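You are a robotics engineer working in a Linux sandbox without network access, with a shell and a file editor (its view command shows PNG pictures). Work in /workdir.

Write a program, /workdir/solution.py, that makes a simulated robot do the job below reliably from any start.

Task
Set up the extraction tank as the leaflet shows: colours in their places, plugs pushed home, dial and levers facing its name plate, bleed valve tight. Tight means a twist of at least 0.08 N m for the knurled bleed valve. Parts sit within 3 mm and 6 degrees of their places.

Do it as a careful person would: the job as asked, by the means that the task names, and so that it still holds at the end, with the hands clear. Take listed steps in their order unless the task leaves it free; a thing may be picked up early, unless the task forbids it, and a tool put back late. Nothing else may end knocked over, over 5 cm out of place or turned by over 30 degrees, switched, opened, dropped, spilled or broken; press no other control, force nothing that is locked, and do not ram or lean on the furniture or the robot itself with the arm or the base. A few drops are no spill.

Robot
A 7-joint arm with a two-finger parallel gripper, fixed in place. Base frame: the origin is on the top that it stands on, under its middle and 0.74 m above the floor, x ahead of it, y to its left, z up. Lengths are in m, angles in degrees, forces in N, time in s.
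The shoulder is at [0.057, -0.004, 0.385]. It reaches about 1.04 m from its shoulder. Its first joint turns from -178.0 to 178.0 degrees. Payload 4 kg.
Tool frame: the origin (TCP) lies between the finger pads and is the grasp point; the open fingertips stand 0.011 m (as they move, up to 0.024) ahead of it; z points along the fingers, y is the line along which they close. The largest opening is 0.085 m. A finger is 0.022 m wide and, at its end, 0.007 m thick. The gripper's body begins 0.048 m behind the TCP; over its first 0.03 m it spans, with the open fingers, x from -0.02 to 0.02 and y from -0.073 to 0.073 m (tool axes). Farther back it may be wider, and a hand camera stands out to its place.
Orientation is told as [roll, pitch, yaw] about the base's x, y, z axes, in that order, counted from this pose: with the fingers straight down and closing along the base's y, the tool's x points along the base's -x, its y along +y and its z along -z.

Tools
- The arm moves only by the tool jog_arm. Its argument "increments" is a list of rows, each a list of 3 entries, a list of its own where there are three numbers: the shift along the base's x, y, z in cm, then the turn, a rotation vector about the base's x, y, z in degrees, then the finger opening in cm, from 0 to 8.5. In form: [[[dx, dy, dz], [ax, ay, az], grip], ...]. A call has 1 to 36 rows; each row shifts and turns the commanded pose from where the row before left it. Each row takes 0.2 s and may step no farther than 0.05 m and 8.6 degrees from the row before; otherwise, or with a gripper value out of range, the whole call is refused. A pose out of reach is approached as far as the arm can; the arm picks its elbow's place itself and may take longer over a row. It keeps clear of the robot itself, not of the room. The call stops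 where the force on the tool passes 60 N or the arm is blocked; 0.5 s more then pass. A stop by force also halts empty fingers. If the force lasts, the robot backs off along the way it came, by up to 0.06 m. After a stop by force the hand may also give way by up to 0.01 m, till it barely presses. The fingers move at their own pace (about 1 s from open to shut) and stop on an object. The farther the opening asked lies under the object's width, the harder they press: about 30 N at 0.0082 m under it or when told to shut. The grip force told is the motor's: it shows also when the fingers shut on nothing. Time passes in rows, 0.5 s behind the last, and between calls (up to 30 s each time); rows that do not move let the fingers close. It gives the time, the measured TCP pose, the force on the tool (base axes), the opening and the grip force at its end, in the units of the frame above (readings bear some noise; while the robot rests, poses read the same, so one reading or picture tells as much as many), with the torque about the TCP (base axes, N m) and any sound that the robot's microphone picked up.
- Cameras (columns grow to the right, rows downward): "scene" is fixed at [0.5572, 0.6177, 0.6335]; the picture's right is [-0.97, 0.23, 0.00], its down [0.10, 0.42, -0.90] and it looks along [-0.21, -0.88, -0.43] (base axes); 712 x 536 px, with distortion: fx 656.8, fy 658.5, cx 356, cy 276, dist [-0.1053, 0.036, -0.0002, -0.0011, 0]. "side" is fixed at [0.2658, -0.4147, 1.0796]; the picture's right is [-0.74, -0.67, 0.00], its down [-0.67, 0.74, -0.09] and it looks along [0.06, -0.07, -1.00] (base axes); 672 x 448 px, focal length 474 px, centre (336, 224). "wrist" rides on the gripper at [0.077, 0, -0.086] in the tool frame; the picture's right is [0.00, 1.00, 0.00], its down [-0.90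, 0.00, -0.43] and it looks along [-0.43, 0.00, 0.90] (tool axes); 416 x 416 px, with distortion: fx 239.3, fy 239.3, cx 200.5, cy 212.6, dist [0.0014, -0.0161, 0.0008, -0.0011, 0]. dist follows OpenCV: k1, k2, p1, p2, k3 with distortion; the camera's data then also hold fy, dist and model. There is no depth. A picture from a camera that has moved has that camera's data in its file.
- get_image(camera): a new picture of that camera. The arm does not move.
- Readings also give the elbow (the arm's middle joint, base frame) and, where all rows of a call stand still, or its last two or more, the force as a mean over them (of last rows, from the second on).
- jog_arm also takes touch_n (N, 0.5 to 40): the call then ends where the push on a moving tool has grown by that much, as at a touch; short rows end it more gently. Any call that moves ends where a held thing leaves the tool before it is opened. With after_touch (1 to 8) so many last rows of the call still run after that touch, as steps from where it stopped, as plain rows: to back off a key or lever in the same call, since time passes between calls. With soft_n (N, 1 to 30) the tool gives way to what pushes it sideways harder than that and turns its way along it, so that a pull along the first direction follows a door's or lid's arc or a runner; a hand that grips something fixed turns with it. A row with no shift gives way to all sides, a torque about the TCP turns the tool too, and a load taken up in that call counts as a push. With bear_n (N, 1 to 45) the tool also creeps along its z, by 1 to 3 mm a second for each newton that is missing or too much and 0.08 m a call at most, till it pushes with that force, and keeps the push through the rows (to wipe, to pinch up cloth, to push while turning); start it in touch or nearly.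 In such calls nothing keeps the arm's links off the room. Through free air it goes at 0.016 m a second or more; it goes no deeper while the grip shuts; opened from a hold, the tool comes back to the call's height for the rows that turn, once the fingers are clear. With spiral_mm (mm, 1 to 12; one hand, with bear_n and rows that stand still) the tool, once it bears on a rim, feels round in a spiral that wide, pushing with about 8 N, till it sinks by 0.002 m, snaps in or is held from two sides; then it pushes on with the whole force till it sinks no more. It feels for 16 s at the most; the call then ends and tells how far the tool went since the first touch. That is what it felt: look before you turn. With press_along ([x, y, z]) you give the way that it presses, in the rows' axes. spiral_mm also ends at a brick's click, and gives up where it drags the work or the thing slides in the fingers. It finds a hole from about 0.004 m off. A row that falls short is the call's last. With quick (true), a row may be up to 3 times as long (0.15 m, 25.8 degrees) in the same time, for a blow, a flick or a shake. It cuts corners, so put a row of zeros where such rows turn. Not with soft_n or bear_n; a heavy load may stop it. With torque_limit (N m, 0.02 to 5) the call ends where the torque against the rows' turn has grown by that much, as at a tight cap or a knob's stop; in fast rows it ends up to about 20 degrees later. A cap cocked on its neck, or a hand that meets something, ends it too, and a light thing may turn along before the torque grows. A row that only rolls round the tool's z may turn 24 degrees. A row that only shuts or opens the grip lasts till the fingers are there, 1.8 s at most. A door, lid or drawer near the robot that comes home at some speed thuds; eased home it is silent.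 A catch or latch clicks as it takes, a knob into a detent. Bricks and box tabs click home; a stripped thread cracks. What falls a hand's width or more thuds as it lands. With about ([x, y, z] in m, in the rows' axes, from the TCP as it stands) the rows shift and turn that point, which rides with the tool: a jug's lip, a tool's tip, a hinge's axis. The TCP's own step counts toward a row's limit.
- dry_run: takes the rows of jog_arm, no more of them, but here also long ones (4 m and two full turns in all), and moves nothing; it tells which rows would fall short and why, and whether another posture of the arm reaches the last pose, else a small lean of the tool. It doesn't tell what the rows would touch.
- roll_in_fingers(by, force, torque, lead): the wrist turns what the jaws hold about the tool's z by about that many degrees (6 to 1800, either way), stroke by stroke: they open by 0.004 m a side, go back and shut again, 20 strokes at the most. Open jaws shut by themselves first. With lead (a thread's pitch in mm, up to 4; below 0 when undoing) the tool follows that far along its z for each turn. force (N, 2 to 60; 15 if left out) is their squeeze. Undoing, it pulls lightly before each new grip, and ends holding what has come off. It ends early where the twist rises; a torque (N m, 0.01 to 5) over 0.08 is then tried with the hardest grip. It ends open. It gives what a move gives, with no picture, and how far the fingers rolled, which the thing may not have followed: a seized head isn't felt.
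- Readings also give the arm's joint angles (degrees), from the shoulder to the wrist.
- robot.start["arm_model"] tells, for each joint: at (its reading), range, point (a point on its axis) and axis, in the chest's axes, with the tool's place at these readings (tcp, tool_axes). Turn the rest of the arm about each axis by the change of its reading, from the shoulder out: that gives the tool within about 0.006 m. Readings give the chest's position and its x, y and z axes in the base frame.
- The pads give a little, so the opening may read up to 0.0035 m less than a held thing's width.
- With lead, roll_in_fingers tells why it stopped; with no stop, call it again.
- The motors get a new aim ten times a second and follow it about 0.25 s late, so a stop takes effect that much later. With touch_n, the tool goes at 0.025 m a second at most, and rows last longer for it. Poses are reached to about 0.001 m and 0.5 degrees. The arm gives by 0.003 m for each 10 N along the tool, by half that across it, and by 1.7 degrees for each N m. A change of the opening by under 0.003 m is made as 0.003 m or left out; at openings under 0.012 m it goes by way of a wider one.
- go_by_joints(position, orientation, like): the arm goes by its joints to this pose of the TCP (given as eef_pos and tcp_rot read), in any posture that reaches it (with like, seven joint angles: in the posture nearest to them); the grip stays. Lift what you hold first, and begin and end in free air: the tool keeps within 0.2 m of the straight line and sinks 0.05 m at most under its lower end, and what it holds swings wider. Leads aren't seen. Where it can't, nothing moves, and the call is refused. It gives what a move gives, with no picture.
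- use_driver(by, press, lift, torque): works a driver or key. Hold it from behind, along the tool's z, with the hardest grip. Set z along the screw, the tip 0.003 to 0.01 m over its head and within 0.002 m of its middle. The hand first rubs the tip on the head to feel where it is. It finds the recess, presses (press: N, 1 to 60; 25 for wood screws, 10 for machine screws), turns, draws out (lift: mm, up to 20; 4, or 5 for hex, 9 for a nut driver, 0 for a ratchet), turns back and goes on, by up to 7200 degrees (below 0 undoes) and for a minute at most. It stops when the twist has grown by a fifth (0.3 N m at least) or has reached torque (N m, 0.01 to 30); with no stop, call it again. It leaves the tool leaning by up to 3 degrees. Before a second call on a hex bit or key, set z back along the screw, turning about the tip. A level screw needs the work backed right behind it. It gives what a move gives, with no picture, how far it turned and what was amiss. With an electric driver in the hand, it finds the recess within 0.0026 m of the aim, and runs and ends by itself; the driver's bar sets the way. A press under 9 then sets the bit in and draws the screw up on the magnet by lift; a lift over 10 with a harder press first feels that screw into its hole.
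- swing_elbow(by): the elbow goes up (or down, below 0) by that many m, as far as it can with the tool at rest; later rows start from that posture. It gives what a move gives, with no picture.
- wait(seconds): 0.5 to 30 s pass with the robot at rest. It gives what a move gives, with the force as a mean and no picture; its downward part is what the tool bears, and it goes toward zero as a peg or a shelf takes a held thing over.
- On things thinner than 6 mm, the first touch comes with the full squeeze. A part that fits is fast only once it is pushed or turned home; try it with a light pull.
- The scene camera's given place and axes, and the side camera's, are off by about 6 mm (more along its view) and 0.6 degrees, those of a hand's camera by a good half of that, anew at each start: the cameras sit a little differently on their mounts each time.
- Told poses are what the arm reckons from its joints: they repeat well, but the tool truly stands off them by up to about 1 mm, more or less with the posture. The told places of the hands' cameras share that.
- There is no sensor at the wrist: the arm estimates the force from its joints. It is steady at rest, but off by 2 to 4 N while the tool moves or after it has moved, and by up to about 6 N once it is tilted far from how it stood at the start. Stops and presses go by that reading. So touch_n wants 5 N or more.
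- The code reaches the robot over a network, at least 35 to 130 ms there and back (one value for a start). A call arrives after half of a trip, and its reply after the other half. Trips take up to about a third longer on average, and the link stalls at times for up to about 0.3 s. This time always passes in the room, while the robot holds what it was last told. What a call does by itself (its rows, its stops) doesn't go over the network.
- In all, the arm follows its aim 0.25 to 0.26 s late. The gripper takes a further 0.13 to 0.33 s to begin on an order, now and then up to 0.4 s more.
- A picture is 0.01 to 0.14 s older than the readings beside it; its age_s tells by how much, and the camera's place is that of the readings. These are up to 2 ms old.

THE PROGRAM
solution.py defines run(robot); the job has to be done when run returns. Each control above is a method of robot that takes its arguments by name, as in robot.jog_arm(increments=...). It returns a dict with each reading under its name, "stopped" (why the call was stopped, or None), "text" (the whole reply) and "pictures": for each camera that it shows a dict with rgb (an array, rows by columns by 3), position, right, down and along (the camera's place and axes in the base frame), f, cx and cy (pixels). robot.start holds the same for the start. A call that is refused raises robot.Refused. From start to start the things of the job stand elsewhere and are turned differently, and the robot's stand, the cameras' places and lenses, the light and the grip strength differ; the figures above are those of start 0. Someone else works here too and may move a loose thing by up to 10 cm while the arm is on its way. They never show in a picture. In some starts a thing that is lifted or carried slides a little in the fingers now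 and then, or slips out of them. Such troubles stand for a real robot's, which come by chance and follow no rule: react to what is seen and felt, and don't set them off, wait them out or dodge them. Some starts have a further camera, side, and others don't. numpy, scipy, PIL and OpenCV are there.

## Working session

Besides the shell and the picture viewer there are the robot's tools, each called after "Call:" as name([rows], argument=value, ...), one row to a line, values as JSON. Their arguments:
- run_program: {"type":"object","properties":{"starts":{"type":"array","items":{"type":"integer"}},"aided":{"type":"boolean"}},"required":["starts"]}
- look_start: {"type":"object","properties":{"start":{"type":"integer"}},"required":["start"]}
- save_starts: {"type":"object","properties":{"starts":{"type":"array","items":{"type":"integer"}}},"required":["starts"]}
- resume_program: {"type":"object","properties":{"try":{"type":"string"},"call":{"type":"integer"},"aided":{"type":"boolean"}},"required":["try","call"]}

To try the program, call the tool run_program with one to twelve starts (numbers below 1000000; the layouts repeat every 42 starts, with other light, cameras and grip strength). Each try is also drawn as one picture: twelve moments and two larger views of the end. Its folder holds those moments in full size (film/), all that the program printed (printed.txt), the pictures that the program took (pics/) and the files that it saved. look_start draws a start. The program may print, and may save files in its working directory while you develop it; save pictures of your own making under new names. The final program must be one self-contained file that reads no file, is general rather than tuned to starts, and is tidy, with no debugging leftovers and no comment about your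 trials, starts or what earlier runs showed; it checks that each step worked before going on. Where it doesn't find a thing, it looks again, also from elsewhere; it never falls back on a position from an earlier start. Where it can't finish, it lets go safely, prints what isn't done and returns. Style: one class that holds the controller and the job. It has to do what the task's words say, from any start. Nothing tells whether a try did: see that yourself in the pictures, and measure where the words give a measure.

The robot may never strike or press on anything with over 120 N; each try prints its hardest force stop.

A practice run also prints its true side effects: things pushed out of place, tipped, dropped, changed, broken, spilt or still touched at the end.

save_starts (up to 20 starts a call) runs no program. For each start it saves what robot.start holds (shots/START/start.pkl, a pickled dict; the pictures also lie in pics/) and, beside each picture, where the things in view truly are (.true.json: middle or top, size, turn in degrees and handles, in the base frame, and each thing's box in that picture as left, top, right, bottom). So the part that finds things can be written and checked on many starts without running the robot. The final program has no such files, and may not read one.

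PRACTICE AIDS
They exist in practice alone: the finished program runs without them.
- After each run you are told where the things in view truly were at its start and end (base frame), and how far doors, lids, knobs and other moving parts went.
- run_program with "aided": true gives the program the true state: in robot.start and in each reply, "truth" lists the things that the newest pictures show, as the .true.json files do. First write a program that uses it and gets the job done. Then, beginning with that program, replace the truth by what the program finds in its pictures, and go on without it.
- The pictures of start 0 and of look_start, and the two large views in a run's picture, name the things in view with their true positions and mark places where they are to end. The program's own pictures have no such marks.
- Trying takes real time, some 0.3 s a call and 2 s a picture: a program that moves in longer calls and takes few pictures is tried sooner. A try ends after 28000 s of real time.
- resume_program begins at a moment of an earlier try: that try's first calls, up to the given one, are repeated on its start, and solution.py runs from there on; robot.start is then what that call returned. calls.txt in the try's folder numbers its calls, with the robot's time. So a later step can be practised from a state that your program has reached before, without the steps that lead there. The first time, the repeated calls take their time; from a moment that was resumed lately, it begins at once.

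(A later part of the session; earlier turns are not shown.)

Call:
run_program(starts=[60,61,62,64,65,66,67,68,70,71,72,73], aided=true)

```text
start 60: the program ran to its end; ended at 1395 s after 625 calls; force stops 0; side effects: none; picture: runs/029_start60/film.png
truly, at the start (base frame, m): extraction tank middle [0.637, -0.236, 0.036], turned 18.0 degrees; white tube rack middle [0.871, -0.315, 0.021], turned 138.0 degrees; teal tank lid middle [0.815, -0.472, 0.021], turned 39.0 degrees; red collection tube middle [0.355, -0.133, 0.025], turned -178.0 degrees; yellow collection tube middle [0.319, -0.067, 0.025], turned -120.0 degrees; blue collection tube middle [0.399, 0.026, 0.025], turned 173.0 degrees; vacuum gauge middle [0.391, -0.173, 0.011], turned 139.0 degrees; knurled bleed valve middle [0.509, 0.042, 0.024], turned 135.0 degrees; white stopcock middle [0.526, -0.068, 0.029], turned -45.0 degrees; red sorbent cartridge middle [0.389, -0.039, 0.046], turned -68.0 degrees; white stopcock middle [0.491, -0.032, 0.029], turned -45.0 degrees; yellow sorbent cartridge middle [0.63, 0.049, 0.01], turned -129.0 degrees; white stopcock middle [0.471, 0.106, 0.006], turned 65.0 degrees; blue sorbent cartridge middle [0.457, -0.066, 0.047], turned 135.0 degrees; cartridge board middle [0.477, -0.046, 0.012], turned 135.0 degrees; leaflet middle [0.426, -0.454, 0.133], turned 131.0 degrees
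truly, at the end (base frame, m): extraction tank middle [0.637, -0.236, 0.036], turned 18.0 degrees; white tube rack middle [0.637, -0.236, 0.025], turned 18.0 degrees; teal tank lid middle [0.637, -0.236, 0.08], turned 18.0 degrees; red collection tube middle [0.593, -0.251, 0.039], turned 177.0 degrees; yellow collection tube middle [0.637, -0.236, 0.039], turned -134.0 degrees; blue collection tube middle [0.681, -0.222, 0.039], turned 177.0 degrees; vacuum gauge middle [0.564, -0.225, 0.118], turned 18.0 degrees; knurled bleed valve middle [0.69, -0.184, 0.099], turned 137.0 degrees; white stopcock middle [0.639, -0.242, 0.104], turned 18.0 degrees; red sorbent cartridge middle [0.593, -0.25, 0.148], turned -165.0 degrees; white stopcock middle [0.683, -0.227, 0.104], turned 18.0 degrees; yellow sorbent cartridge middle [0.636, -0.237, 0.148], turned -11.0 degrees; white stopcock middle [0.595, -0.255, 0.104], turned 17.0 degrees; blue sorbent cartridge middle [0.681, -0.222, 0.148], turned 115.0 degrees; leaflet middle [0.426, -0.454, 0.133], turned 131.0 degrees; lid board middle [0.827, -0.363, 0.003], turned 138.0 degrees
The extraction tank is set up.

start 61: the program ran to its end; ended at 1327 s after 568 calls; force stops 0; side effects: none; picture: runs/029_start61/film.png
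truly, at the start (base frame, m): extraction tank middle [0.492, 0.348, 0.036], turned 94.0 degrees; white tube rack middle [0.801, 0.463, 0.021], turned 167.0 degrees; teal tank lid middle [0.848, 0.309, 0.021], turned 1.0 degrees; red collection tube middle [0.371, 0.256, 0.025], turned -94.0 degrees; yellow collection tube middle [0.27, 0.32, 0.031], turned 180.0 degrees; blue collection tube middle [0.306, 0.269, 0.025], turned 173.0 degrees; vacuum gauge middle [0.216, 0.256, 0.01], turned -130.0 degrees; knurled bleed valve middle [0.28, 0.49, 0.024], turned -180.0 degrees; white stopcock middle [0.37, 0.424, 0.029], turned 0.0 degrees; red sorbent cartridge middle [0.21, 0.356, 0.01], turned -174.0 degrees; white stopcock middle [0.318, 0.317, 0.026], turned -33.0 degrees; yellow sorbent cartridge middle [0.374, 0.588, 0.01], turned -107.0 degrees; white stopcock middle [0.212, 0.455, 0.006], turned -139.0 degrees; blue sorbent cartridge middle [0.193, 0.403, 0.01], turned 151.0 degrees; cartridge board middle [0.32, 0.405, 0.012], turned -180.0 degrees
truly, at the end (base frame, m): extraction tank middle [0.493, 0.348, 0.036], turned 94.0 degrees; white tube rack middle [0.492, 0.348, 0.025], turned 94.0 degrees; teal tank lid middle [0.492, 0.348, 0.08], turned 94.0 degrees; red collection tube middle [0.495, 0.302, 0.039], turned -98.0 degrees; yellow collection tube middle [0.492, 0.348, 0.039], turned -174.0 degrees; blue collection tube middle [0.489, 0.394, 0.039], turned 177.0 degrees; vacuum gauge middle [0.464, 0.279, 0.118], turned 94.0 degrees; knurled bleed valve middle [0.454, 0.411, 0.099], turned -176.0 degrees; white stopcock middle [0.494, 0.394, 0.104], turned 92.0 degrees; red sorbent cartridge middle [0.495, 0.302, 0.148], turned -179.0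 degrees; white stopcock middle [0.498, 0.348, 0.104], turned 96.0 degrees; yellow sorbent cartridge middle [0.492, 0.348, 0.147], turned -147.0 degrees; white stopcock middle [0.501, 0.302, 0.104], turned 94.0 degrees; blue sorbent cartridge middle [0.489, 0.394, 0.147], turned 139.0 degrees; cartridge board middle [0.32, 0.405, 0.012], turned -180.0 degrees; lid board middle [0.786, 0.4, 0.003], turned 167.0 degrees
The extraction tank is set up.

start 62: the program ran to its end; ended at 1385 s after 714 calls; force stops 0; side effects: none; picture: runs/029_start62/film.png
truly, at the start (base frame, m): extraction tank middle [0.206, -0.602, 0.036], turned -179.0 degrees; white tube rack middle [0.259, -0.799, 0.021], turned 94.0 degrees; teal tank lid middle [0.139, -0.808, 0.021], turned 94.0 degrees; red collection tube middle [0.049, -0.369, 0.009], turned 91.0 degrees; yellow collection tube middle [0.285, -0.21, 0.025], turned -14.0 degrees; blue collection tube middle [0.055, -0.223, 0.025], turned 131.0 degrees; vacuum gauge middle [0.16, -0.214, 0.013], turned 76.0 degrees; knurled bleed valve middle [0.29, -0.28, 0.024], turned 90.0 degrees; white stopcock middle [0.327, -0.36, 0.008], turned 0.0 degrees; red sorbent cartridge middle [0.056, -0.273, 0.012], turned 129.0 degrees; white stopcock middle [0.224, -0.32, 0.029], turned -90.0 degrees; yellow sorbent cartridge middle [0.177, -0.37, 0.047], turned 90.0 degrees; white stopcock middle [0.216, -0.199, 0.006], turned 60.0 degrees; blue sorbent cartridge middle [0.05, -0.335, 0.01], turned -132.0 degrees; cartridge board middle [0.205, -0.32, 0.012], turned 90.0 degrees; leaflet middle [-0.189, -0.432, 0.133], turned 99.0 degrees
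truly, at the end (base frame, m): extraction tank middle [0.206, -0.603, 0.036], turned -179.0 degrees; white tube rack middle [0.207, -0.603, 0.025], turned 1.0 degrees; teal tank lid middle [0.206, -0.602, 0.08], turned -179.0 degrees; red collection tube middle [0.253, -0.602, 0.039], turned 58.0 degrees; yellow collection tube middle [0.207, -0.603, 0.039], turned -15.0 degrees; blue collection tube middle [0.161, -0.604, 0.039], turned 155.0 degrees; vacuum gauge middle [0.273, -0.633, 0.118], turned -179.0 degrees; knurled bleed valve middle [0.141, -0.636, 0.099], turned 103.0 degrees; white stopcock middle [0.206, -0.596, 0.104], turned -179.0 degrees; red sorbent cartridge middle [0.252, -0.601, 0.148], turned 130.0 degrees; white stopcock middle [0.16, -0.597, 0.104], turned -178.0 degrees; yellow sorbent cartridge middle [0.206, -0.602, 0.148], turned 90.0 degrees; white stopcock middle [0.252, -0.595, 0.104], turned -178.0 degrees; blue sorbent cartridge middle [0.16, -0.603, 0.148], turned 99.0 degrees; cartridge board middle [0.205, -0.32, 0.012], turned 90.0 degrees; lid board middle [0.194, -0.804, 0.003], turned 94.0 degrees
The extraction tank is set up.

start 64: the program ran to its end; ended at 2059 s after 991 calls; force stops 0; side effects: none; picture: runs/029_start64/film.png
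truly, at the start (base frame, m): extraction tank middle [0.512, -0.203, 0.036], turned -143.0 degrees; white tube rack middle [0.842, -0.359, 0.021], turned 70.0 degrees; teal tank lid middle [0.687, -0.467, 0.021], turned -44.0 degrees; red collection tube middle [0.281, -0.128, 0.025], turned -7.0 degrees; yellow collection tube middle [0.225, -0.07, 0.025], turned -146.0 degrees; blue collection tube middle [0.382, -0.141, 0.031], turned 135.0 degrees; vacuum gauge middle [0.495, -0.014, 0.043], turned 135.0 degrees; knurled bleed valve middle [0.438, 0.042, 0.024], turned 135.0 degrees; white stopcock middle [0.363, 0.033, 0.008], turned 135.0 degrees; red sorbent cartridge middle [0.275, 0.031, 0.01], turned 108.0 degrees; white stopcock middle [0.338, -0.179, 0.006], turned -179.0 degrees; yellow sorbent cartridge middle [0.539, 0.044, 0.01], turned -125.0 degrees; white stopcock middle [0.416, 0.099, 0.008], turned 164.0 degrees; blue sorbent cartridge middle [0.34, -0.029, 0.03], turned -31.0 degrees; leaflet middle [0.286, -0.44, 0.133], turned 131.0 degrees
truly, at the end (base frame, m): extraction tank middle [0.535, -0.234, 0.036], turned -146.0 degrees; white tube rack middle [0.534, -0.234, 0.025], turned -146.0 degrees; teal tank lid middle [0.535, -0.234, 0.08], turned -146.0 degrees; red collection tube middle [0.572, -0.207, 0.039], turned -14.0 degrees; yellow collection tube middle [0.534, -0.234, 0.039], turned -165.0 degrees; blue collection tube middle [0.496, -0.259, 0.039], turned 138.0 degrees; vacuum gauge middle [0.608, -0.224, 0.118], turned -146.0 degrees; knurled bleed valve middle [0.499, -0.298, 0.099], turned 143.0 degrees; white stopcock middle [0.531, -0.229, 0.104], turned -146.0 degrees; red sorbent cartridge middle [0.573, -0.208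, 0.148], turned 145.0 degrees; white stopcock middle [0.57, -0.203, 0.104], turned -146.0 degrees; yellow sorbent cartridge middle [0.535, -0.233, 0.148], turned -4.0 degrees; white stopcock middle [0.493, -0.255, 0.104], turned -146.0 degrees; blue sorbent cartridge middle [0.497, -0.259, 0.147], turned -3.0 degrees; cartridge board middle [0.407, -0.046, 0.012], turned 135.0 degrees; leaflet middle [0.286, -0.44, 0.133], turned 131.0 degrees
The extraction tank is set up.

start 65: the program ran to its end; ended at 1565 s after 684 calls; force stops 0; side effects: none; picture: runs/029_start65/film.png
truly, at the start (base frame, m): extraction tank middle [0.519, -0.218, 0.036], turned 91.0 degrees; white tube rack middle [0.821, -0.378, 0.021], turned -15.0 degrees; teal tank lid middle [0.696, -0.468, 0.021], turned -55.0 degrees; red collection tube middle [0.302, 0.003, 0.025], turned 58.0 degrees; yellow collection tube middle [0.248, -0.052, 0.025], turned 14.0 degrees; blue collection tube middle [0.382, -0.141, 0.031], turned 135.0 degrees; vacuum gauge middle [0.363, 0.048, 0.014], turned -66.0 degrees; knurled bleed valve middle [0.438, 0.043, 0.024], turned 135.0 degrees; white stopcock middle [0.517, 0.034, 0.007], turned 92.0 degrees; red sorbent cartridge middle [0.247, -0.13, 0.01], turned 104.0 degrees; white stopcock middle [0.42, -0.032, 0.029], turned -45.0 degrees; yellow sorbent cartridge middle [0.357, -0.203, 0.01], turned -138.0 degrees; white stopcock middle [0.389, 0.088, 0.006], turned 45.0 degrees; blue sorbent cartridge middle [0.333, -0.146, 0.036], turned 144.0 degrees; cartridge board middle [0.407, -0.046, 0.012], turned 135.0 degrees
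truly, at the end (base frame, m): extraction tank middle [0.519, -0.218, 0.036], turned 91.0 degrees; white tube rack middle [0.518, -0.218, 0.025], turned -89.0 degrees; teal tank lid middle [0.519, -0.217, 0.08], turned 91.0 degrees; red collection tube middle [0.519, -0.264, 0.039], turned 94.0 degrees; yellow collection tube middle [0.519, -0.218, 0.039], turned 11.0 degrees; blue collection tube middle [0.517, -0.171, 0.039], turned 137.0 degrees; vacuum gauge middle [0.487, -0.284, 0.118], turned 92.0 degrees; knurled bleed valve middle [0.484, -0.152, 0.099], turned 141.0 degrees; white stopcock middle [0.526, -0.263, 0.104], turned 91.0 degrees; red sorbent cartridge middle [0.52, -0.263, 0.148], turned -156.0 degrees; white stopcock middle [0.523, -0.171, 0.104], turned 93.0 degrees; yellow sorbent cartridge middle [0.518, -0.218, 0.148], turned 14.0 degrees; white stopcock middle [0.524, -0.217, 0.104], turned 93.0 degrees; blue sorbent cartridge middle [0.517, -0.171, 0.148], turned 144.0 degrees; cartridge board middle [0.407, -0.046, 0.012], turned 135.0 degrees; lid board middle [0.736, -0.359, 0.003], turned 136.0 degrees
The extraction tank is set up.

start 66: the program ran to its end; ended at 1968 s after 1009 calls; force stops 0; side effects: none; picture: runs/029_start66/film.png
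truly, at the start (base frame, m): extraction tank middle [0.581, -0.255, 0.036], turned 59.0 degrees; white tube rack middle [0.843, -0.374, 0.021], turned -21.0 degrees; teal tank lid middle [0.745, -0.479, 0.021], turned 145.0 degrees; red collection tube middle [0.31, -0.05, 0.009], turned -139.0 degrees; yellow collection tube middle [0.347, -0.015, 0.009], turned 45.0 degrees; blue collection tube middle [0.384, -0.228, 0.009], turned -43.0 degrees; vacuum gauge middle [0.535, -0.015, 0.04], turned 71.0 degrees; knurled bleed valve middle [0.474, 0.007, 0.024], turned 135.0 degrees; white stopcock middle [0.442, 0.059, 0.006], turned 135.0 degrees; red sorbent cartridge middle [0.422, -0.101, 0.047], turned 125.0 degrees; white stopcock middle [0.391, 0.011, 0.006], turned 126.0 degrees; yellow sorbent cartridge middle [0.267, -0.161, 0.01], turned 17.0 degrees; white stopcock middle [0.359, -0.181, 0.008], turned -176.0 degrees; blue sorbent cartridge middle [0.238, -0.087, 0.01], turned -41.0 degrees; cartridge board middle [0.442, -0.081, 0.012], turned 135.0 degrees; leaflet middle [0.274, -0.463, 0.133], turned 127.0 degrees
truly, at the end (base frame, m): extraction tank middle [0.581, -0.255, 0.036], turned 59.0 degrees; white tube rack middle [0.582, -0.255, 0.025], turned 59.0 degrees; teal tank lid middle [0.58, -0.255, 0.08], turned 59.0 degrees; red collection tube middle [0.559, -0.295, 0.039], turned 167.0 degrees; yellow collection tube middle [0.581, -0.256, 0.039], turned 170.0 degrees; blue collection tube middle [0.606, -0.216, 0.039], turned -126.0 degrees; vacuum gauge middle [0.518, -0.295, 0.118], turned 60.0 degrees; knurled bleed valve middle [0.586, -0.181, 0.099], turned 144.0 degrees; white stopcock middle [0.585, -0.258, 0.104], turned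 60.0 degrees; red sorbent cartridge middle [0.557, -0.294, 0.148], turned 154.0 degrees; white stopcock middle [0.562, -0.297, 0.104], turned 59.0 degrees; yellow sorbent cartridge middle [0.58, -0.255, 0.148], turned -147.0 degrees; white stopcock middle [0.609, -0.218, 0.104], turned 60.0 degrees; blue sorbent cartridge middle [0.604, -0.216, 0.148], turned -9.0 degrees; cartridge board middle [0.442, -0.081, 0.012], turned 135.0 degrees; lid board middle [0.777, -0.434, 0.003], turned 145.0 degrees
The extraction tank is set up.

start 67: the program ran to its end; ended at 1597 s after 728 calls; force stops 0; side effects: none; picture: runs/029_start67/film.png
truly, at the start (base frame, m): extraction tank middle [0.588, 0.351, 0.036], turned 76.0 degrees; white tube rack middle [0.855, 0.372, 0.021], turned 174.0 degrees; teal tank lid middle [0.843, 0.252, 0.021], turned 174.0 degrees; red collection tube middle [0.341, 0.175, 0.025], turned 15.0 degrees; yellow collection tube middle [0.302, 0.164, 0.025], turned 104.0 degrees; blue collection tube middle [0.42, 0.22, 0.031], turned -180.0 degrees; vacuum gauge middle [0.287, 0.443, 0.013], turned -85.0 degrees; knurled bleed valve middle [0.33, 0.39, 0.024], turned -180.0 degrees; white stopcock middle [0.428, 0.248, 0.027], turned 94.0 degrees; red sorbent cartridge middle [0.274, 0.225, 0.013], turned 161.0 degrees; white stopcock middle [0.25, 0.16, 0.006], turned 136.0 degrees; yellow sorbent cartridge middle [0.234, 0.379, 0.01], turned -25.0 degrees; white stopcock middle [0.264, 0.259, 0.006], turned -166.0 degrees; blue sorbent cartridge middle [0.411, 0.129, 0.01], turned -62.0 degrees; leaflet middle [0.563, -0.06, 0.133], turned -179.0 degrees; cartridge board middle [0.37, 0.305, 0.012],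 turned -180.0 degrees
truly, at the end (base frame, m): extraction tank middle [0.588, 0.351, 0.036], turned 76.0 degrees; white tube rack middle [0.587, 0.352, 0.025], turned 76.0 degrees; teal tank lid middle [0.589, 0.351, 0.08], turned 76.0 degrees; red collection tube middle [0.576, 0.308, 0.039], turned 21.0 degrees; yellow collection tube middle [0.588, 0.352, 0.039], turned 111.0 degrees; blue collection tube middle [0.598, 0.397, 0.039], turned 177.0 degrees; vacuum gauge middle [0.541, 0.295, 0.118], turned 76.0 degrees; knurled bleed valve middle [0.573, 0.424, 0.099], turned 177.0 degrees; white stopcock middle [0.583, 0.305, 0.104], turned 75.0 degrees; red sorbent cartridge middle [0.579, 0.307, 0.148], turned -135.0 degrees; white stopcock middle [0.606, 0.395, 0.104], turned 75.0 degrees; yellow sorbent cartridge middle [0.589, 0.351, 0.147], turned 64.0 degrees; white stopcock middle [0.594, 0.35, 0.104], turned 76.0 degrees; blue sorbent cartridge middle [0.6, 0.396, 0.148], turned -40.0 degrees; lid board middle [0.849, 0.307, 0.003], turned 174.0 degrees; cartridge board middle [0.371, 0.304, 0.012], turned 180.0 degrees
The extraction tank is set up.

start 68: the program ran to its end; ended at 1772 s after 907 calls; force stops 0; side effects: none; picture: runs/029_start68/film.png
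truly, at the start (base frame, m): extraction tank middle [0.689, -0.14, 0.036], turned 116.0 degrees; white tube rack middle [0.95, -0.26, 0.021], turned -87.0 degrees; teal tank lid middle [0.825, -0.353, 0.021], turned 141.0 degrees; red collection tube middle [0.46, -0.095, 0.025], turned -143.0 degrees; yellow collection tube middle [0.454, 0.086, 0.025], turned 58.0 degrees; blue collection tube middle [0.523, -0.071, 0.031], turned 135.0 degrees; vacuum gauge middle [0.506, 0.122, 0.014], turned -76.0 degrees; knurled bleed valve middle [0.58, 0.113, 0.024], turned 135.0 degrees; white stopcock middle [0.426, -0.052, 0.006], turned -1.0 degrees; red sorbent cartridge middle [0.421, 0.049, 0.01], turned -49.0 degrees; white stopcock middle [0.511, -0.021, 0.026], turned 29.0 degrees; yellow sorbent cartridge middle [0.707, 0.106, 0.01], turned -138.0 degrees; white stopcock middle [0.391, 0.013, 0.006], turned -10.0 degrees; blue sorbent cartridge middle [0.606, 0.191, 0.01], turned -147.0 degrees; cartridge board middle [0.548, 0.025, 0.012], turned 135.0 degrees; leaflet middle [0.371, -0.34, 0.133], turned 126.0 degrees
truly, at the end (base frame, m): extraction tank middle [0.689, -0.14, 0.036], turned 116.0 degrees; white tube rack middle [0.689, -0.139, 0.025], turned -64.0 degrees; teal tank lid middle [0.688, -0.14, 0.08], turned 116.0 degrees; red collection tube middle [0.709, -0.181, 0.039], turned -111.0 degrees; yellow collection tube middle [0.689, -0.14, 0.039], turned 56.0 degrees; blue collection tube middle [0.669, -0.098, 0.039], turned 136.0 degrees; vacuum gauge middle [0.688, -0.214, 0.118], turned 113.0 degrees; knurled bleed valve middle [0.63, -0.095, 0.099], turned 146.0 degrees; white stopcock middle [0.694, -0.138, 0.104], turned 115.0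 degrees; red sorbent cartridge middle [0.709, -0.182, 0.148], turned -124.0 degrees; white stopcock middle [0.714, -0.179, 0.104], turned 115.0 degrees; yellow sorbent cartridge middle [0.689, -0.14, 0.148], turned -134.0 degrees; white stopcock middle [0.674, -0.096, 0.104], turned 116.0 degrees; blue sorbent cartridge middle [0.669, -0.099, 0.148], turned -93.0 degrees; cartridge board middle [0.548, 0.024, 0.012], turned 135.0 degrees; lid board middle [0.859, -0.31, 0.003], turned 141.0 degrees
The extraction tank is set up.

start 70: the program ran to its end; ended at 801 s after 325 calls; force stops 0; side effects: none; picture: runs/029_start70/film.png
truly, at the start (base frame, m): extraction tank middle [0.617, 0.288, 0.036], turned 9.0 degrees; white tube rack middle [0.877, 0.397, 0.021], turned -168.0 degrees; teal tank lid middle [0.854, 0.196, 0.021], turned 174.0 degrees; red collection tube middle [0.343, 0.174, 0.025], turned 134.0 degrees; yellow collection tube middle [0.295, 0.156, 0.025], turned -75.0 degrees; blue collection tube middle [0.42, 0.22, 0.031], turned -180.0 degrees; vacuum gauge middle [0.269, 0.316, 0.01], turned -152.0 degrees; knurled bleed valve middle [0.33, 0.39, 0.024], turned -180.0 degrees; white stopcock middle [0.28, 0.225, 0.008], turned 157.0 degrees; red sorbent cartridge middle [0.24, 0.264, 0.01], turned 176.0 degrees; white stopcock middle [0.272, 0.362, 0.006], turned -179.0 degrees; yellow sorbent cartridge middle [0.413, 0.164, 0.01], turned -110.0 degrees; white stopcock middle [0.268, 0.413, 0.006], turned 1.0 degrees; blue sorbent cartridge middle [0.417, 0.469, 0.01], turned 77.0 degrees; cartridge board middle [0.37, 0.305, 0.012], turned -180.0 degrees
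truly, at the end (base frame, m): extraction tank middle [0.617, 0.288, 0.036], turned 9.0 degrees; white tube rack middle [0.617, 0.287, 0.025], turned -170.0 degrees; teal tank lid middle [0.618, 0.288, 0.08], turned 9.0 degrees; red collection tube middle [0.572, 0.279, 0.039], turned 131.0 degrees; yellow collection tube middle [0.617, 0.288, 0.039], turned -69.0 degrees; blue collection tube middle [0.663, 0.295, 0.039], turned 177.0 degrees; vacuum gauge middle [0.548, 0.31, 0.118], turned 6.0 degrees; knurled bleed valve middle [0.33, 0.39, 0.024], turned 180.0 degrees; white stopcock middle [0.28, 0.225, 0.008], turned 157.0 degrees; red sorbent cartridge middle [0.24, 0.264, 0.01], turned 176.0 degrees; white stopcock middle [0.272, 0.362, 0.006], turned -179.0 degrees; yellow sorbent cartridge middle [0.413, 0.164, 0.01], turned -110.0 degrees; white stopcock middle [0.268, 0.413, 0.006], turned 1.0 degrees; blue sorbent cartridge middle [0.417, 0.469, 0.01], turned 77.0 degrees; cartridge board middle [0.37, 0.305, 0.012], turned 180.0 degrees; lid board middle [0.83, 0.305, 0.003], turned -180.0 degrees
Not done: the gauge isn't in its place. Not fitted: red cartridge, yellow cartridge, blue cartridge, gauge, valve, stopcock 1, stopcock 2, stopcock 3.

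start 71: the program ran to its end; ended at 858 s after 346 calls; force stops 0; side effects: none; picture: runs/029_start71/film.png
truly, at the start (base frame, m): extraction tank middle [0.667, -0.169, 0.036], turned -135.0 degrees; white tube rack middle [0.919, -0.348, 0.021], turned -83.0 degrees; teal tank lid middle [0.764, -0.41, 0.021], turned 135.0 degrees; red collection tube middle [0.326, -0.04, 0.009], turned -132.0 degrees; yellow collection tube middle [0.494, 0.123, 0.025], turned -50.0 degrees; blue collection tube middle [0.405, 0.042, 0.009], turned -135.0 degrees; vacuum gauge middle [0.409, -0.11, 0.037], turned 120.0 degrees; knurled bleed valve middle [0.509, 0.043, 0.024], turned 135.0 degrees; white stopcock middle [0.526, -0.067, 0.029], turned -45.0 degrees; red sorbent cartridge middle [0.362, -0.008, 0.01], turned 99.0 degrees; white stopcock middle [0.436, 0.058, 0.006], turned 148.0 degrees; yellow sorbent cartridge middle [0.349, -0.143, 0.01], turned -171.0 degrees; white stopcock middle [0.467, 0.084, 0.007], turned 145.0 degrees; blue sorbent cartridge middle [0.458, -0.066, 0.047], turned 135.0 degrees; leaflet middle [0.35, -0.457, 0.133], turned 122.0 degrees; cartridge board middle [0.477, -0.046, 0.012], turned 135.0 degrees
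truly, at the end (base frame, m): extraction tank middle [0.668, -0.169, 0.036], turned -135.0 degrees; white tube rack middle [0.668, -0.168, 0.025], turned -135.0 degrees; teal tank lid middle [0.667, -0.168, 0.08], turned -135.0 degrees; red collection tube middle [0.701, -0.137, 0.039], turned 134.0 degrees; yellow collection tube middle [0.668, -0.168, 0.039], turned -50.0 degrees; blue collection tube middle [0.636, -0.201, 0.039], turned 50.0 degrees; vacuum gauge middle [0.737, -0.145, 0.118], turned -135.0 degrees; knurled bleed valve middle [0.644, -0.238, 0.099], turned 141.0 degrees; white stopcock middle [0.526, -0.068, 0.029], turned -45.0 degrees; red sorbent cartridge middle [0.362, -0.008, 0.01], turned 99.0 degrees; white stopcock middle [0.436, 0.058, 0.006], turned 148.0 degrees; yellow sorbent cartridge middle [0.349, -0.143, 0.01], turned -171.0 degrees; white stopcock middle [0.467, 0.085, 0.007], turned 144.0 degrees; blue sorbent cartridge middle [0.457, -0.066, 0.047], turned 135.0 degrees; cartridge board middle [0.477, -0.046, 0.012], turned 135.0 degrees
Not done: the stopcock 1 isn't in its place. Not fitted: red cartridge, yellow cartridge, blue cartridge, stopcock 1, stopcock 2, stopcock 3.

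start 72: the program ran to its end; ended at 1425 s after 681 calls; force stops 0; side effects: none; picture: runs/029_start72/film.png
truly, at the start (base frame, m): extraction tank middle [0.62, 0.262, 0.036], turned 97.0 degrees; white tube rack middle [0.897, 0.353, 0.021], turned -15.0 degrees; teal tank lid middle [0.847, 0.217, 0.021], turned 8.0 degrees; red collection tube middle [0.362, 0.154, 0.025], turned -86.0 degrees; yellow collection tube middle [0.27, 0.157, 0.025], turned 0.0 degrees; blue collection tube middle [0.431, 0.165, 0.025], turned -26.0 degrees; vacuum gauge middle [0.29, 0.324, 0.04], turned -126.0 degrees; knurled bleed valve middle [0.33, 0.39, 0.024], turned 180.0 degrees; white stopcock middle [0.26, 0.447, 0.006], turned 96.0 degrees; red sorbent cartridge middle [0.245, 0.283, 0.01], turned 172.0 degrees; white stopcock middle [0.267, 0.375, 0.006], turned -87.0 degrees; yellow sorbent cartridge middle [0.42, 0.277, 0.047], turned 180.0 degrees; white stopcock middle [0.27, 0.198, 0.006], turned 6.0 degrees; blue sorbent cartridge middle [0.291, 0.438, 0.013], turned 136.0 degrees; cartridge board middle [0.37, 0.305, 0.012], turned -180.0 degrees
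truly, at the end (base frame, m): extraction tank middle [0.621, 0.262, 0.036], turned 97.0 degrees; white tube rack middle [0.62, 0.263, 0.025], turned -82.0 degrees; teal tank lid middle [0.621, 0.262, 0.08], turned 97.0 degrees; red collection tube middle [0.626, 0.217, 0.039], turned -81.0 degrees; yellow collection tube middle [0.62, 0.263, 0.039], turned 24.0 degrees; blue collection tube middle [0.614, 0.308, 0.039], turned -16.0 degrees; vacuum gauge middle [0.597, 0.192, 0.118], turned 97.0 degrees; knurled bleed valve middle [0.58, 0.323, 0.099], turned 174.0 degrees; white stopcock middle [0.621, 0.308, 0.104], turned 97.0 degrees; red sorbent cartridge middle [0.627, 0.216, 0.148], turned -101.0 degrees; white stopcock middle [0.633, 0.217, 0.104], turned 97.0 degrees; yellow sorbent cartridge middle [0.621, 0.262, 0.148], turned -179.0 degrees; white stopcock middle [0.627, 0.262, 0.104], turned 98.0 degrees; blue sorbent cartridge middle [0.615, 0.307, 0.148], turned 52.0 degrees; lid board middle [0.83, 0.305, 0.003], turned 180.0 degrees; cartridge board middle [0.37, 0.305, 0.012], turned -180.0 degrees
The extraction tank is set up.

start 73: the program ran to its end; ended at 1544 s after 760 calls; force stops 0; side effects: none; picture: runs/029_start73/film.png
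truly, at the start (base frame, m): extraction tank middle [0.67, -0.137, 0.036], turned 50.0 degrees; white tube rack middle [0.954, -0.264, 0.021], turned 40.0 degrees; teal tank lid middle [0.81, -0.355, 0.021], turned -58.0 degrees; red collection tube middle [0.408, -0.042, 0.025], turned -146.0 degrees; yellow collection tube middle [0.351, -0.004, 0.009], turned -46.0 degrees; blue collection tube middle [0.441, -0.078, 0.025], turned 151.0 degrees; vacuum gauge middle [0.601, 0.092, 0.043], turned 135.0 degrees; knurled bleed valve middle [0.544, 0.149, 0.024], turned 135.0 degrees; white stopcock middle [0.631, 0.138, 0.006], turned -66.0 degrees; red sorbent cartridge middle [0.465, 0.174, 0.012], turned 170.0 degrees; white stopcock middle [0.355, 0.048, 0.006], turned 49.0 degrees; yellow sorbent cartridge middle [0.513, 0.231, 0.01], turned -88.0 degrees; white stopcock middle [0.398, 0.091, 0.006], turned 163.0 degrees; blue sorbent cartridge middle [0.493, 0.041, 0.047], turned 135.0 degrees; cartridge board middle [0.513, 0.06, 0.012], turned 135.0 degrees; leaflet middle [0.345, -0.318, 0.133], turned 140.0 degrees
truly, at the end (base frame, m): extraction tank middle [0.67, -0.137, 0.036], turned 50.0 degrees; white tube rack middle [0.669, -0.137, 0.025], turned -129.0 degrees; teal tank lid middle [0.67, -0.137, 0.08], turned 50.0 degrees; red collection tube middle [0.64, -0.173, 0.039], turned -141.0 degrees; yellow collection tube middle [0.669, -0.137, 0.039], turned -60.0 degrees; blue collection tube middle [0.699, -0.102, 0.039], turned 157.0 degrees; vacuum gauge middle [0.602, -0.166, 0.118], turned 51.0 degrees; knurled bleed valve middle [0.686, -0.065, 0.099], turned 137.0 degrees; white stopcock middle [0.703, -0.105, 0.104], turned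 50.0 degrees; red sorbent cartridge middle [0.64, -0.172, 0.148], turned -169.0 degrees; white stopcock middle [0.645, -0.176, 0.104], turned 48.0 degrees; yellow sorbent cartridge middle [0.669, -0.137, 0.148], turned -78.0 degrees; white stopcock middle [0.674, -0.14, 0.104], turned 51.0 degrees; blue sorbent cartridge middle [0.699, -0.101, 0.148], turned 137.0 degrees; cartridge board middle [0.513, 0.06, 0.012], turned 135.0 degrees; lid board middle [0.862, -0.263, 0.003], turned 128.0 degrees
The extraction tank is set up.
```

```bash
cd /workdir; python dev/rep.py 029 | sed -E 's/ s[0-9]@[0-9]+:( >(gr|bo)(\$[0-9]+)?\(-?[0-9]\))* P>li@[0-9]+\([0-9 ]*\)$//' | grep -v "^ *$" | cut -c1-420
```

```text
029_start60 624 calls 1395s The extraction tank is set up.
  rack@28: >gr(-1) slid6/3(e1)@73 >ta(-1)
  lid@190: HUNT_lid@202 shove_True@202 HUNT_lid@224 shove_True@224 >ta(0)
  s3@466: slid3/1(e0)@488 >li(5)
  rra 0.0/0 rtu 0.8/0 ytu 0.0/0 btu 0.3/0 lli 0.0/0 gga 0.1/0 vva 0.7/0 s1 0.9/-1 s2 0.7/0 s3 0.7/0 rca 0.3/0 yca 1.4/0t2 bca 0.3/0
029_start61 565 calls 1327s The extraction tank is set up.
  gauge@209: REFUSED_go_by_@226 REFUSED_go_by_@233 >li(1)
  rra 1.0/0 rtu 1.2/0 ytu 1.0/0 btu 0.8/0 lli 1.0/0 gga 1.2/0 vva 1.7/0 s1 1.2/0 s2 1.0/2 s3 1.7/-2 rca 1.2/0 yca 1.4/0 bca 1.3/0
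029_start62 712 calls 1385s The extraction tank is set up.
  rca@560: NOTAKE@556 >li(4)
  bca@638: REFUSED_go_by_@654 >li(5)
  rra 1.0/0 rtu 1.0/0 ytu 1.0/0 btu 1.0/0 lli 1.0/0 gga 1.8/0 vva 1.3/0 s1 1.5/1 s2 1.3/0 s3 1.1/1 rca 1.2/0 yca 1.0/0 bca 0.8/0
029_start64 990 calls 2059s The extraction tank is set up.
  rack@25: HUNT_rack@37 shove_True@37 HUNT_rack@60 shove_True@60 >gr(-0) ERR[5, 4, 2]@117 ERR[5, 4, 2]@142 ERR[5, 4, 2]@183 MISS>ta@182(17x 34..36) HUNT_tank@184 ERR[-4, -2, 3]@208 ERR[-5, -2, 3]@213 slid2/1(e7)@238 ERR[-4, -2, 4]@239 MISS>ta@237(33 33 34 33 33 33 33) ERR[-4, -2, 4]@250 ERR[-4, -2, 4]@255 ERR[-4, -2, 4]@280 ERR[-4, -2, 4]@321 MISS>ta@320(17x 34..36) HUNT_tank@322 WAYDOWN@322 ERR[-1, 3, 4]@343 >gr(1) 
  rra 1.0/0 rtu 1.7/0 ytu 1.0/0 btu 1.1/0 lli 0.0/0 gga 0.4/0 vva 0.6/0 s1 0.7/0 s2 0.9/0 s3 0.8/0 rca 0.3/0 yca 1.0/0 bca 1.2/0
029_start65 683 calls 1565s The extraction tank is set up.
  rack@25: >gr(0) MISS>ta@63() >ta(0)
  gauge@215: HUNT_gauge@211 >gr(-0) P>li@298(11 11 11 2)
  s1@335: >gr(-0) P>li$60@400(8 10 8)
  yca@589: MISS>li@607() >li(5)
  rra 1.0/0 rtu 0.8/0 ytu 0.0/0 btu 1.6/0 lli 1.0/0 gga 0.6/1 vva 1.2/0 s1 1.1/0 s2 1.3/2 s3 1.4/2 rca 1.0/0 yca 1.0/0t2 bca 1.6/0
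029_start66 1008 calls 1968s The extraction tank is set up.
  rtu@82: slid4/5(e2)@103 >bo(-2) >ra(0)
  ytu@141: P>bo@177(12 13 -2) >ra(0)
  btu@211: P>bo@244(15 -2) >ra(2)
  gauge@307: ERR[2, 3, 0]@327 ERR[2, 3, 1]@332 ERR[1, 0, -23]@365 ERR[-2, -5, -27]@414 MISS>li@413(17x -4..10) ERR[-2, -5, -27]@425 ERR[-2, -4, -27]@438 ERR[-2, -5, -27]@464 ERR[-2, -5, -26]@505 MISS>li@504(17x -4..-2) WAYDOWN@506 ERR[-2, -14, -20]@514 >gr(-2) HUNT_gauge@521 >li(1)
  valve@573: P>li@616(8 10 8 2)
  rra 1.0/0 rtu 1.8/0 ytu 1.0/0 btu 1.4/0 lli 1.0/0 gga 0.9/1 vva 1.0/0 s1 0.7/0 s2 1.1/1 s3 1.0/1 rca 0.5/0 yca 1.0/0 bca 0.8/0
029_start67 727 calls 1597s The extraction tank is set up.
  btu@149: slid1/0(e2)@168 P>ra@192(24 26 27 26 1)
  gauge@229: P>bo@263(7 -2) >li(1)
  s2@377: >rca:gr(-1) >bo(-1) P>li@481(8 9 9 6)
  s3@486: ERR[2, -6, 19]@504 LEFT@505 HUNT_stopcock_@509 >bo(-2) P>li@588(8 8 9 8)
  yca@637: TRAVEL_FAILED@632 NOTAKE@632 >li(5)
  rra 1.4/0 rtu 1.9/0 ytu 1.0/0 btu 1.8/0 lli 1.0/0 gga 0.9/0 vva 1.5/0 s1 0.7/-1 s2 0.7/0 s3 1.5/-1 rca 2.2/0 yca 1.4/0 bca 0.9/0
029_start68 906 calls 1772s The extraction tank is set up.
  rack@26: HUNT_rack@38 shove_True@38 HUNT_rack@61 shove_True@61 >gr(1) P>ta@140(60 62 62 61 0)
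  rtu@145: MISS>ra@161() >ra(0)
  lid@248: HUNT_lid@242 >ta(1)
  gauge@292: MISS>bo@311() slid2/3(e3)@350 MISS>bo@349(8 8 7 7 7 8 7) MISS>bo@431(17x 8..9) MISS>bo@512(17x 7..9) WAYDOWN@514 >gr(2) >li(1)
  rra 1.0/0 rtu 0.4/0 ytu 0.0/0 btu 0.7/0 lli 1.0/0 gga 0.4/-3 vva 0.7/0 s1 0.7/-1 s2 0.8/-1 s3 0.5/0 rca 0.7/0 yca 0.0/0 bca 0.4/0
029_start70 325 calls 801s Not done: the gauge isn't in its place. 
  rack@25: OFF_39_[_1.1_1@38 slid3/2(e1)@45 >gr(-0) >ta(0)
  lid@181: >gr(-0) slid3/0(e1)@223 P>ta@244(5 6 5 0)
  gauge@248: HUNT_gauge@244 >gr(-2) >li(1)
029_start71 346 calls 858s Not done: the stopcock 1 isn't in its place. 
  rack@25: HUNT_rack@37 shove_True@37 >gr(-0) >ta(0)
  gauge@255: TRAVEL_FAILED@251 NOTAKE@251 >li(1)
029_start72 678 calls 1425s The extraction tank is set up.
  s1@280: >gr(0) P>li$58@346(8 7)
  rca@512: REFUSED_go_by_@528 REFUSED_go_by_@540 >bo(-2) >li(5)
  rra 1.4/1 rtu 0.9/0 ytu 1.4/0 btu 1.4/0 lli 0.0/0 gga 0.8/0 vva 0.7/0 s1 0.8/0 s2 0.9/1 s3 0.6/0 rca 0.5/0 yca 0.0/0 bca 0.8/0
029_start73 756 calls 1544s The extraction tank is set up.
  rack@30: HUNT_rack@43 shove_True@43 ERR[0, 0, 4]@75 >gr(2) >ta(-0)
  lid@244: REFUSED_go_by_@258 REFUSED_go_by_@268 >ta(-0)
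  bca@671: slid3/0(e1)@696 MISS>li@695(9) REFUSED_go_by_@703 >li(6)
  rra 1.0/1 rtu 0.9/0 ytu 1.0/0 btu 0.6/0 lli 0.0/0 gga 0.6/1 vva 1.3/0 s1 0.5/-2 s2 1.0/1 s3 1.2/0 rca 0.5/0 yca 1.0/0 bca 1.0/0
```

```bash
cd /workdir; f(){ sed 's/ M \[[^]]*\]//; s/mF: \[[^]]*\]//; s/jog_//; s/  */ /g; s/ cpu.*//' | cut -c1-170; }; tail -32 runs/029_start70/log.txt | f; echo ------; tail -14 runs/029_start71/log.txt | f
```

```text
 300 746s [0. 0. 0.] p [104.4 419.6 25.7] F [ 1. -0.9 0.2] w42.8 g39 
 grip 301 98 err [ 0.3 -0.7 1.4] tilt 90/90 yaw 171.7/172.0
 take True
 302 748s [ 0. 0. 12.] p [104.3 419.9 37.9] F [ 0.8 0.6 -0.9] w42.8 g39 
 303 749s [ 0. 0. 23.] p [104.5 420. 61.1] F [ 0.5 0.3 -2.8] w42.8 g38 
 304 750s [ 0. 0. 85.] p [104.4 420.2 145.8] F [ 0.5 0.1 -2. ] w42.8 g38 
 touch_up lid [-0.6 1.1] sup 0.67 err [-0. 0.7 0. ] tilt 0/0 yaw 9.4/9.0
 308 762s [ 0. 0. -6.] p [545.1 324.6 169.5] F [ 1.2 -1.4 -0.5] w42.8 g39 
 load 309 0.53 slid [0. 0. 0.] [0. 0. 0.] err [-0.4 0.2 0.5] tilt 0/0 yaw 9.5/6.0
 touch_up lid [-0. -0.2] sup 0.69 err [-0. 0.5 0. ] tilt 0/0 yaw 9.4/9.0
SNAP 309 lower
 goal [545.1 324.4 138. ]
 310 763s [-0. -0.3 -4. ] p [544.9 324.4 164.4] F [ 0.4 -0.7 0.2] w42.8 g39 
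 311 764s [ 0.2 -0. -2. ] p [545.2 324.5 161.8] F [ 0.8 -0.2 2.5] w42.8 g39 
 312 768s [ 0. 0. -26.5] touch=8 p [545.2 324.5 139.3] F [ 1.7 -0.6 6.9] w42.8 g39 
 peck 1.3
 313 769s [ 0. 0. -5.] p [545.3 324.9 139.1] F [-0.9 -2.1 14.6] w42.8 g39 
 314 770s [-0.1 -0.4 -5. ] p [545.3 325.3 138.5] F [-1.9 -1.6 21.8] w42.8 g39 
 315 771s [-0.1 -0.8 -5. ] p [544.9 325.1 137.5] F [-4.7 -1.5 29. ] w42.8 g39 heard: snap
 316 772s [-0.2 1.9 16.5] p [544.9 325.1 137.5] F [ 2.3 -0.6 2.6] w42.8 g38 
 317 773s [0. 0. 0.] p [544.9 325.1 137.4] F [ 2.3 -0.4 2.4] w50.0 g0 
 318 774s [ 0. 0. 10.] p [544.8 325.2 147.1] F [ 1.4 -1.5 -0.8] w50.0 g0 
 319 776s [ 0. 0. 40.] p [544.7 324.9 187. ] F [ 1.4 0. -1. ] w50.0 g0 
 320 777s [0. 0. 0.] p [544.9 325. 187.3] F [ 1.5 0.3 -1.1] w85.2 g0 
 put True
SNAP 320 locate gauge
 search 324 gauge 2 True 0.91 err [ -8. -23. -84.] tilt 5/0 yaw -81.8/6.0
 confirm 324 gauge 2 True 0.91 err [ -8. -23. -84.5] tilt 5/0 yaw -81.8/6.0
 touch_up tank [ 0.1 -0. ] sup 0.61 err [ 0.8 -0.1 0. ] tilt 0/0 yaw 9.5/9.0
 choose none
 325 801s [ 0. 0. 80.] p [538.6 373.6 250.3] F [ 0.8 -0.8 -1.8] w85.2 g0 
SNAP 325 end
------
 touch_up board [-0.1 -0.3] sup 0.57 err [-0.4 -1. -0. ] tilt 0/0 yaw 134.9/135.0
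 confirm 337 stopcock 1 2 True 1.16 err [-0.3 -0.3 -0.2] tilt 90/90 yaw 147.1/148.0
 choose none
SNAP 337 locate stopcock 2
 confirm 341 stopcock 2 2 True 1.16 err [-0.3 -0.4 0. ] tilt 79/78 yaw 140.5/144.0
 touch_up board [-0. -0.1] sup 0.57 err [-0.5 -1. -0. ] tilt 0/0 yaw 134.9/135.0
 confirm 341 stopcock 1 2 True 1.19 err [-0.3 -0.4 -0.2] tilt 90/90 yaw 146.9/148.0
SNAP 341 locate stopcock 1
 confirm 345 stopcock 1 2 True 1.20 err [-0.6 -0.1 -0.1] tilt 89/90 yaw 150.7/148.0
 touch_up board [-0.4 0.4] sup 0.66 err [-0.8 -0.6 -0. ] tilt 0/0 yaw 134.8/135.0
 confirm 345 stopcock 2 2 True 1.16 err [-0.4 -0.3 0.4] tilt 76/78 yaw 145.0/144.0
 choose none
 346 858s [ 0. 0. 80.] p [440.3 102. 156.8] F [ 1.4 -0.8 0.1] w85.3 g0 
SNAP 346 end
```

```bash
cd /workdir; export OMP_NUM_THREADS=1; cat dev/t28.py dev/t30.py; grep -n "install stopcock 1" -A200 runs/029_start71/log.txt | grep "choose\|SNAP\|take\|put" | sed 's/ cpu.*//' | cut -c1-120; ls runs/029_start70/v | tail -5; ls runs/029_start71/v | tail -5; python dev/t28.py 029_start70:322:gauge:110 029_start70:324:gauge:110 029_start71:343:"stopcock 1" 029_start71:345:"stopcock 1"
```

```text
"""t28.py RUN:pic:name[:half] ... : thing as believed after the picture"""
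exec(open('/workdir/dev/lib2.py').read())
ims=[]
for s in sys.argv[1:]:
    run,n,name,*h=s.split(':'); n=max(c for c in calls(run) if c<=int(n)); v=shot(run,n); th=after(run,n); t=th[name]
    low=carry(t.T,t.body.points)[:,2].min()
    ims.append(label(overlay(v,[t],middle_of(t),int(h[0]) if h else 70,320,gamma=0.8),'%s %d low %.1f'%(run[-7:],n,low/MM)))
while len(ims)%4 and len(ims)>4: ims.append(0*ims[0])
cv2.imwrite('viz/a.png',np.vstack([np.hstack(ims[k:k+4]) for k in range(0,len(ims),4)]))
"""t30.py RUN:snap:name ... plan again after a snapshot"""
exec(open('/workdir/dev/lib2.py').read())
for s in sys.argv[1:]:
    run,n,name=s.split(':'); j=job_at(run,max(c for c in calls(run) if c<=int(n))); t=j.things[name]; t0=time.time()
    low=carry(t.T,t.body.points)[:,2].min()
    if abs(low)<2.5*MM: t.T=shifted(t.T,-low*EZ)
    m=j.choose(t,j.sites()[name],True); print(s,desc(m,t),m and 'flat'*m.hold.flat,m and 'tipz %.1f'%(carry(m.thing.T@m.grip,hand_blocks(m.hold.width)[:2].reshape(-1,3))[:,2].min()/MM),'%.1fs'%(time.time()-t0))
368:SNAP 328 install stopcock 1
369-SNAP 328 locate stopcock 1
373- choose stopcock 2  -> board cost 64.5 w26.4 pick19 place77 cam+ tip [-1.5 -5.6 21.2]
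374- choose stopcock 2  -> board cost 64.5 w26.4 pick19 place77 cam+ tip [-1.5 -5.6 21.2]
375-SNAP 333 locate stopcock 2
379- choose none
380-SNAP 337 locate stopcock 2
384-SNAP 341 locate stopcock 1
388- choose none
390-SNAP 346 end
s0283.pkl
s0290.pkl
s0309.pkl
s0320.pkl
s0325.pkl
s0328.pkl
s0333.pkl
s0337.pkl
s0341.pkl
s0346.pkl
```

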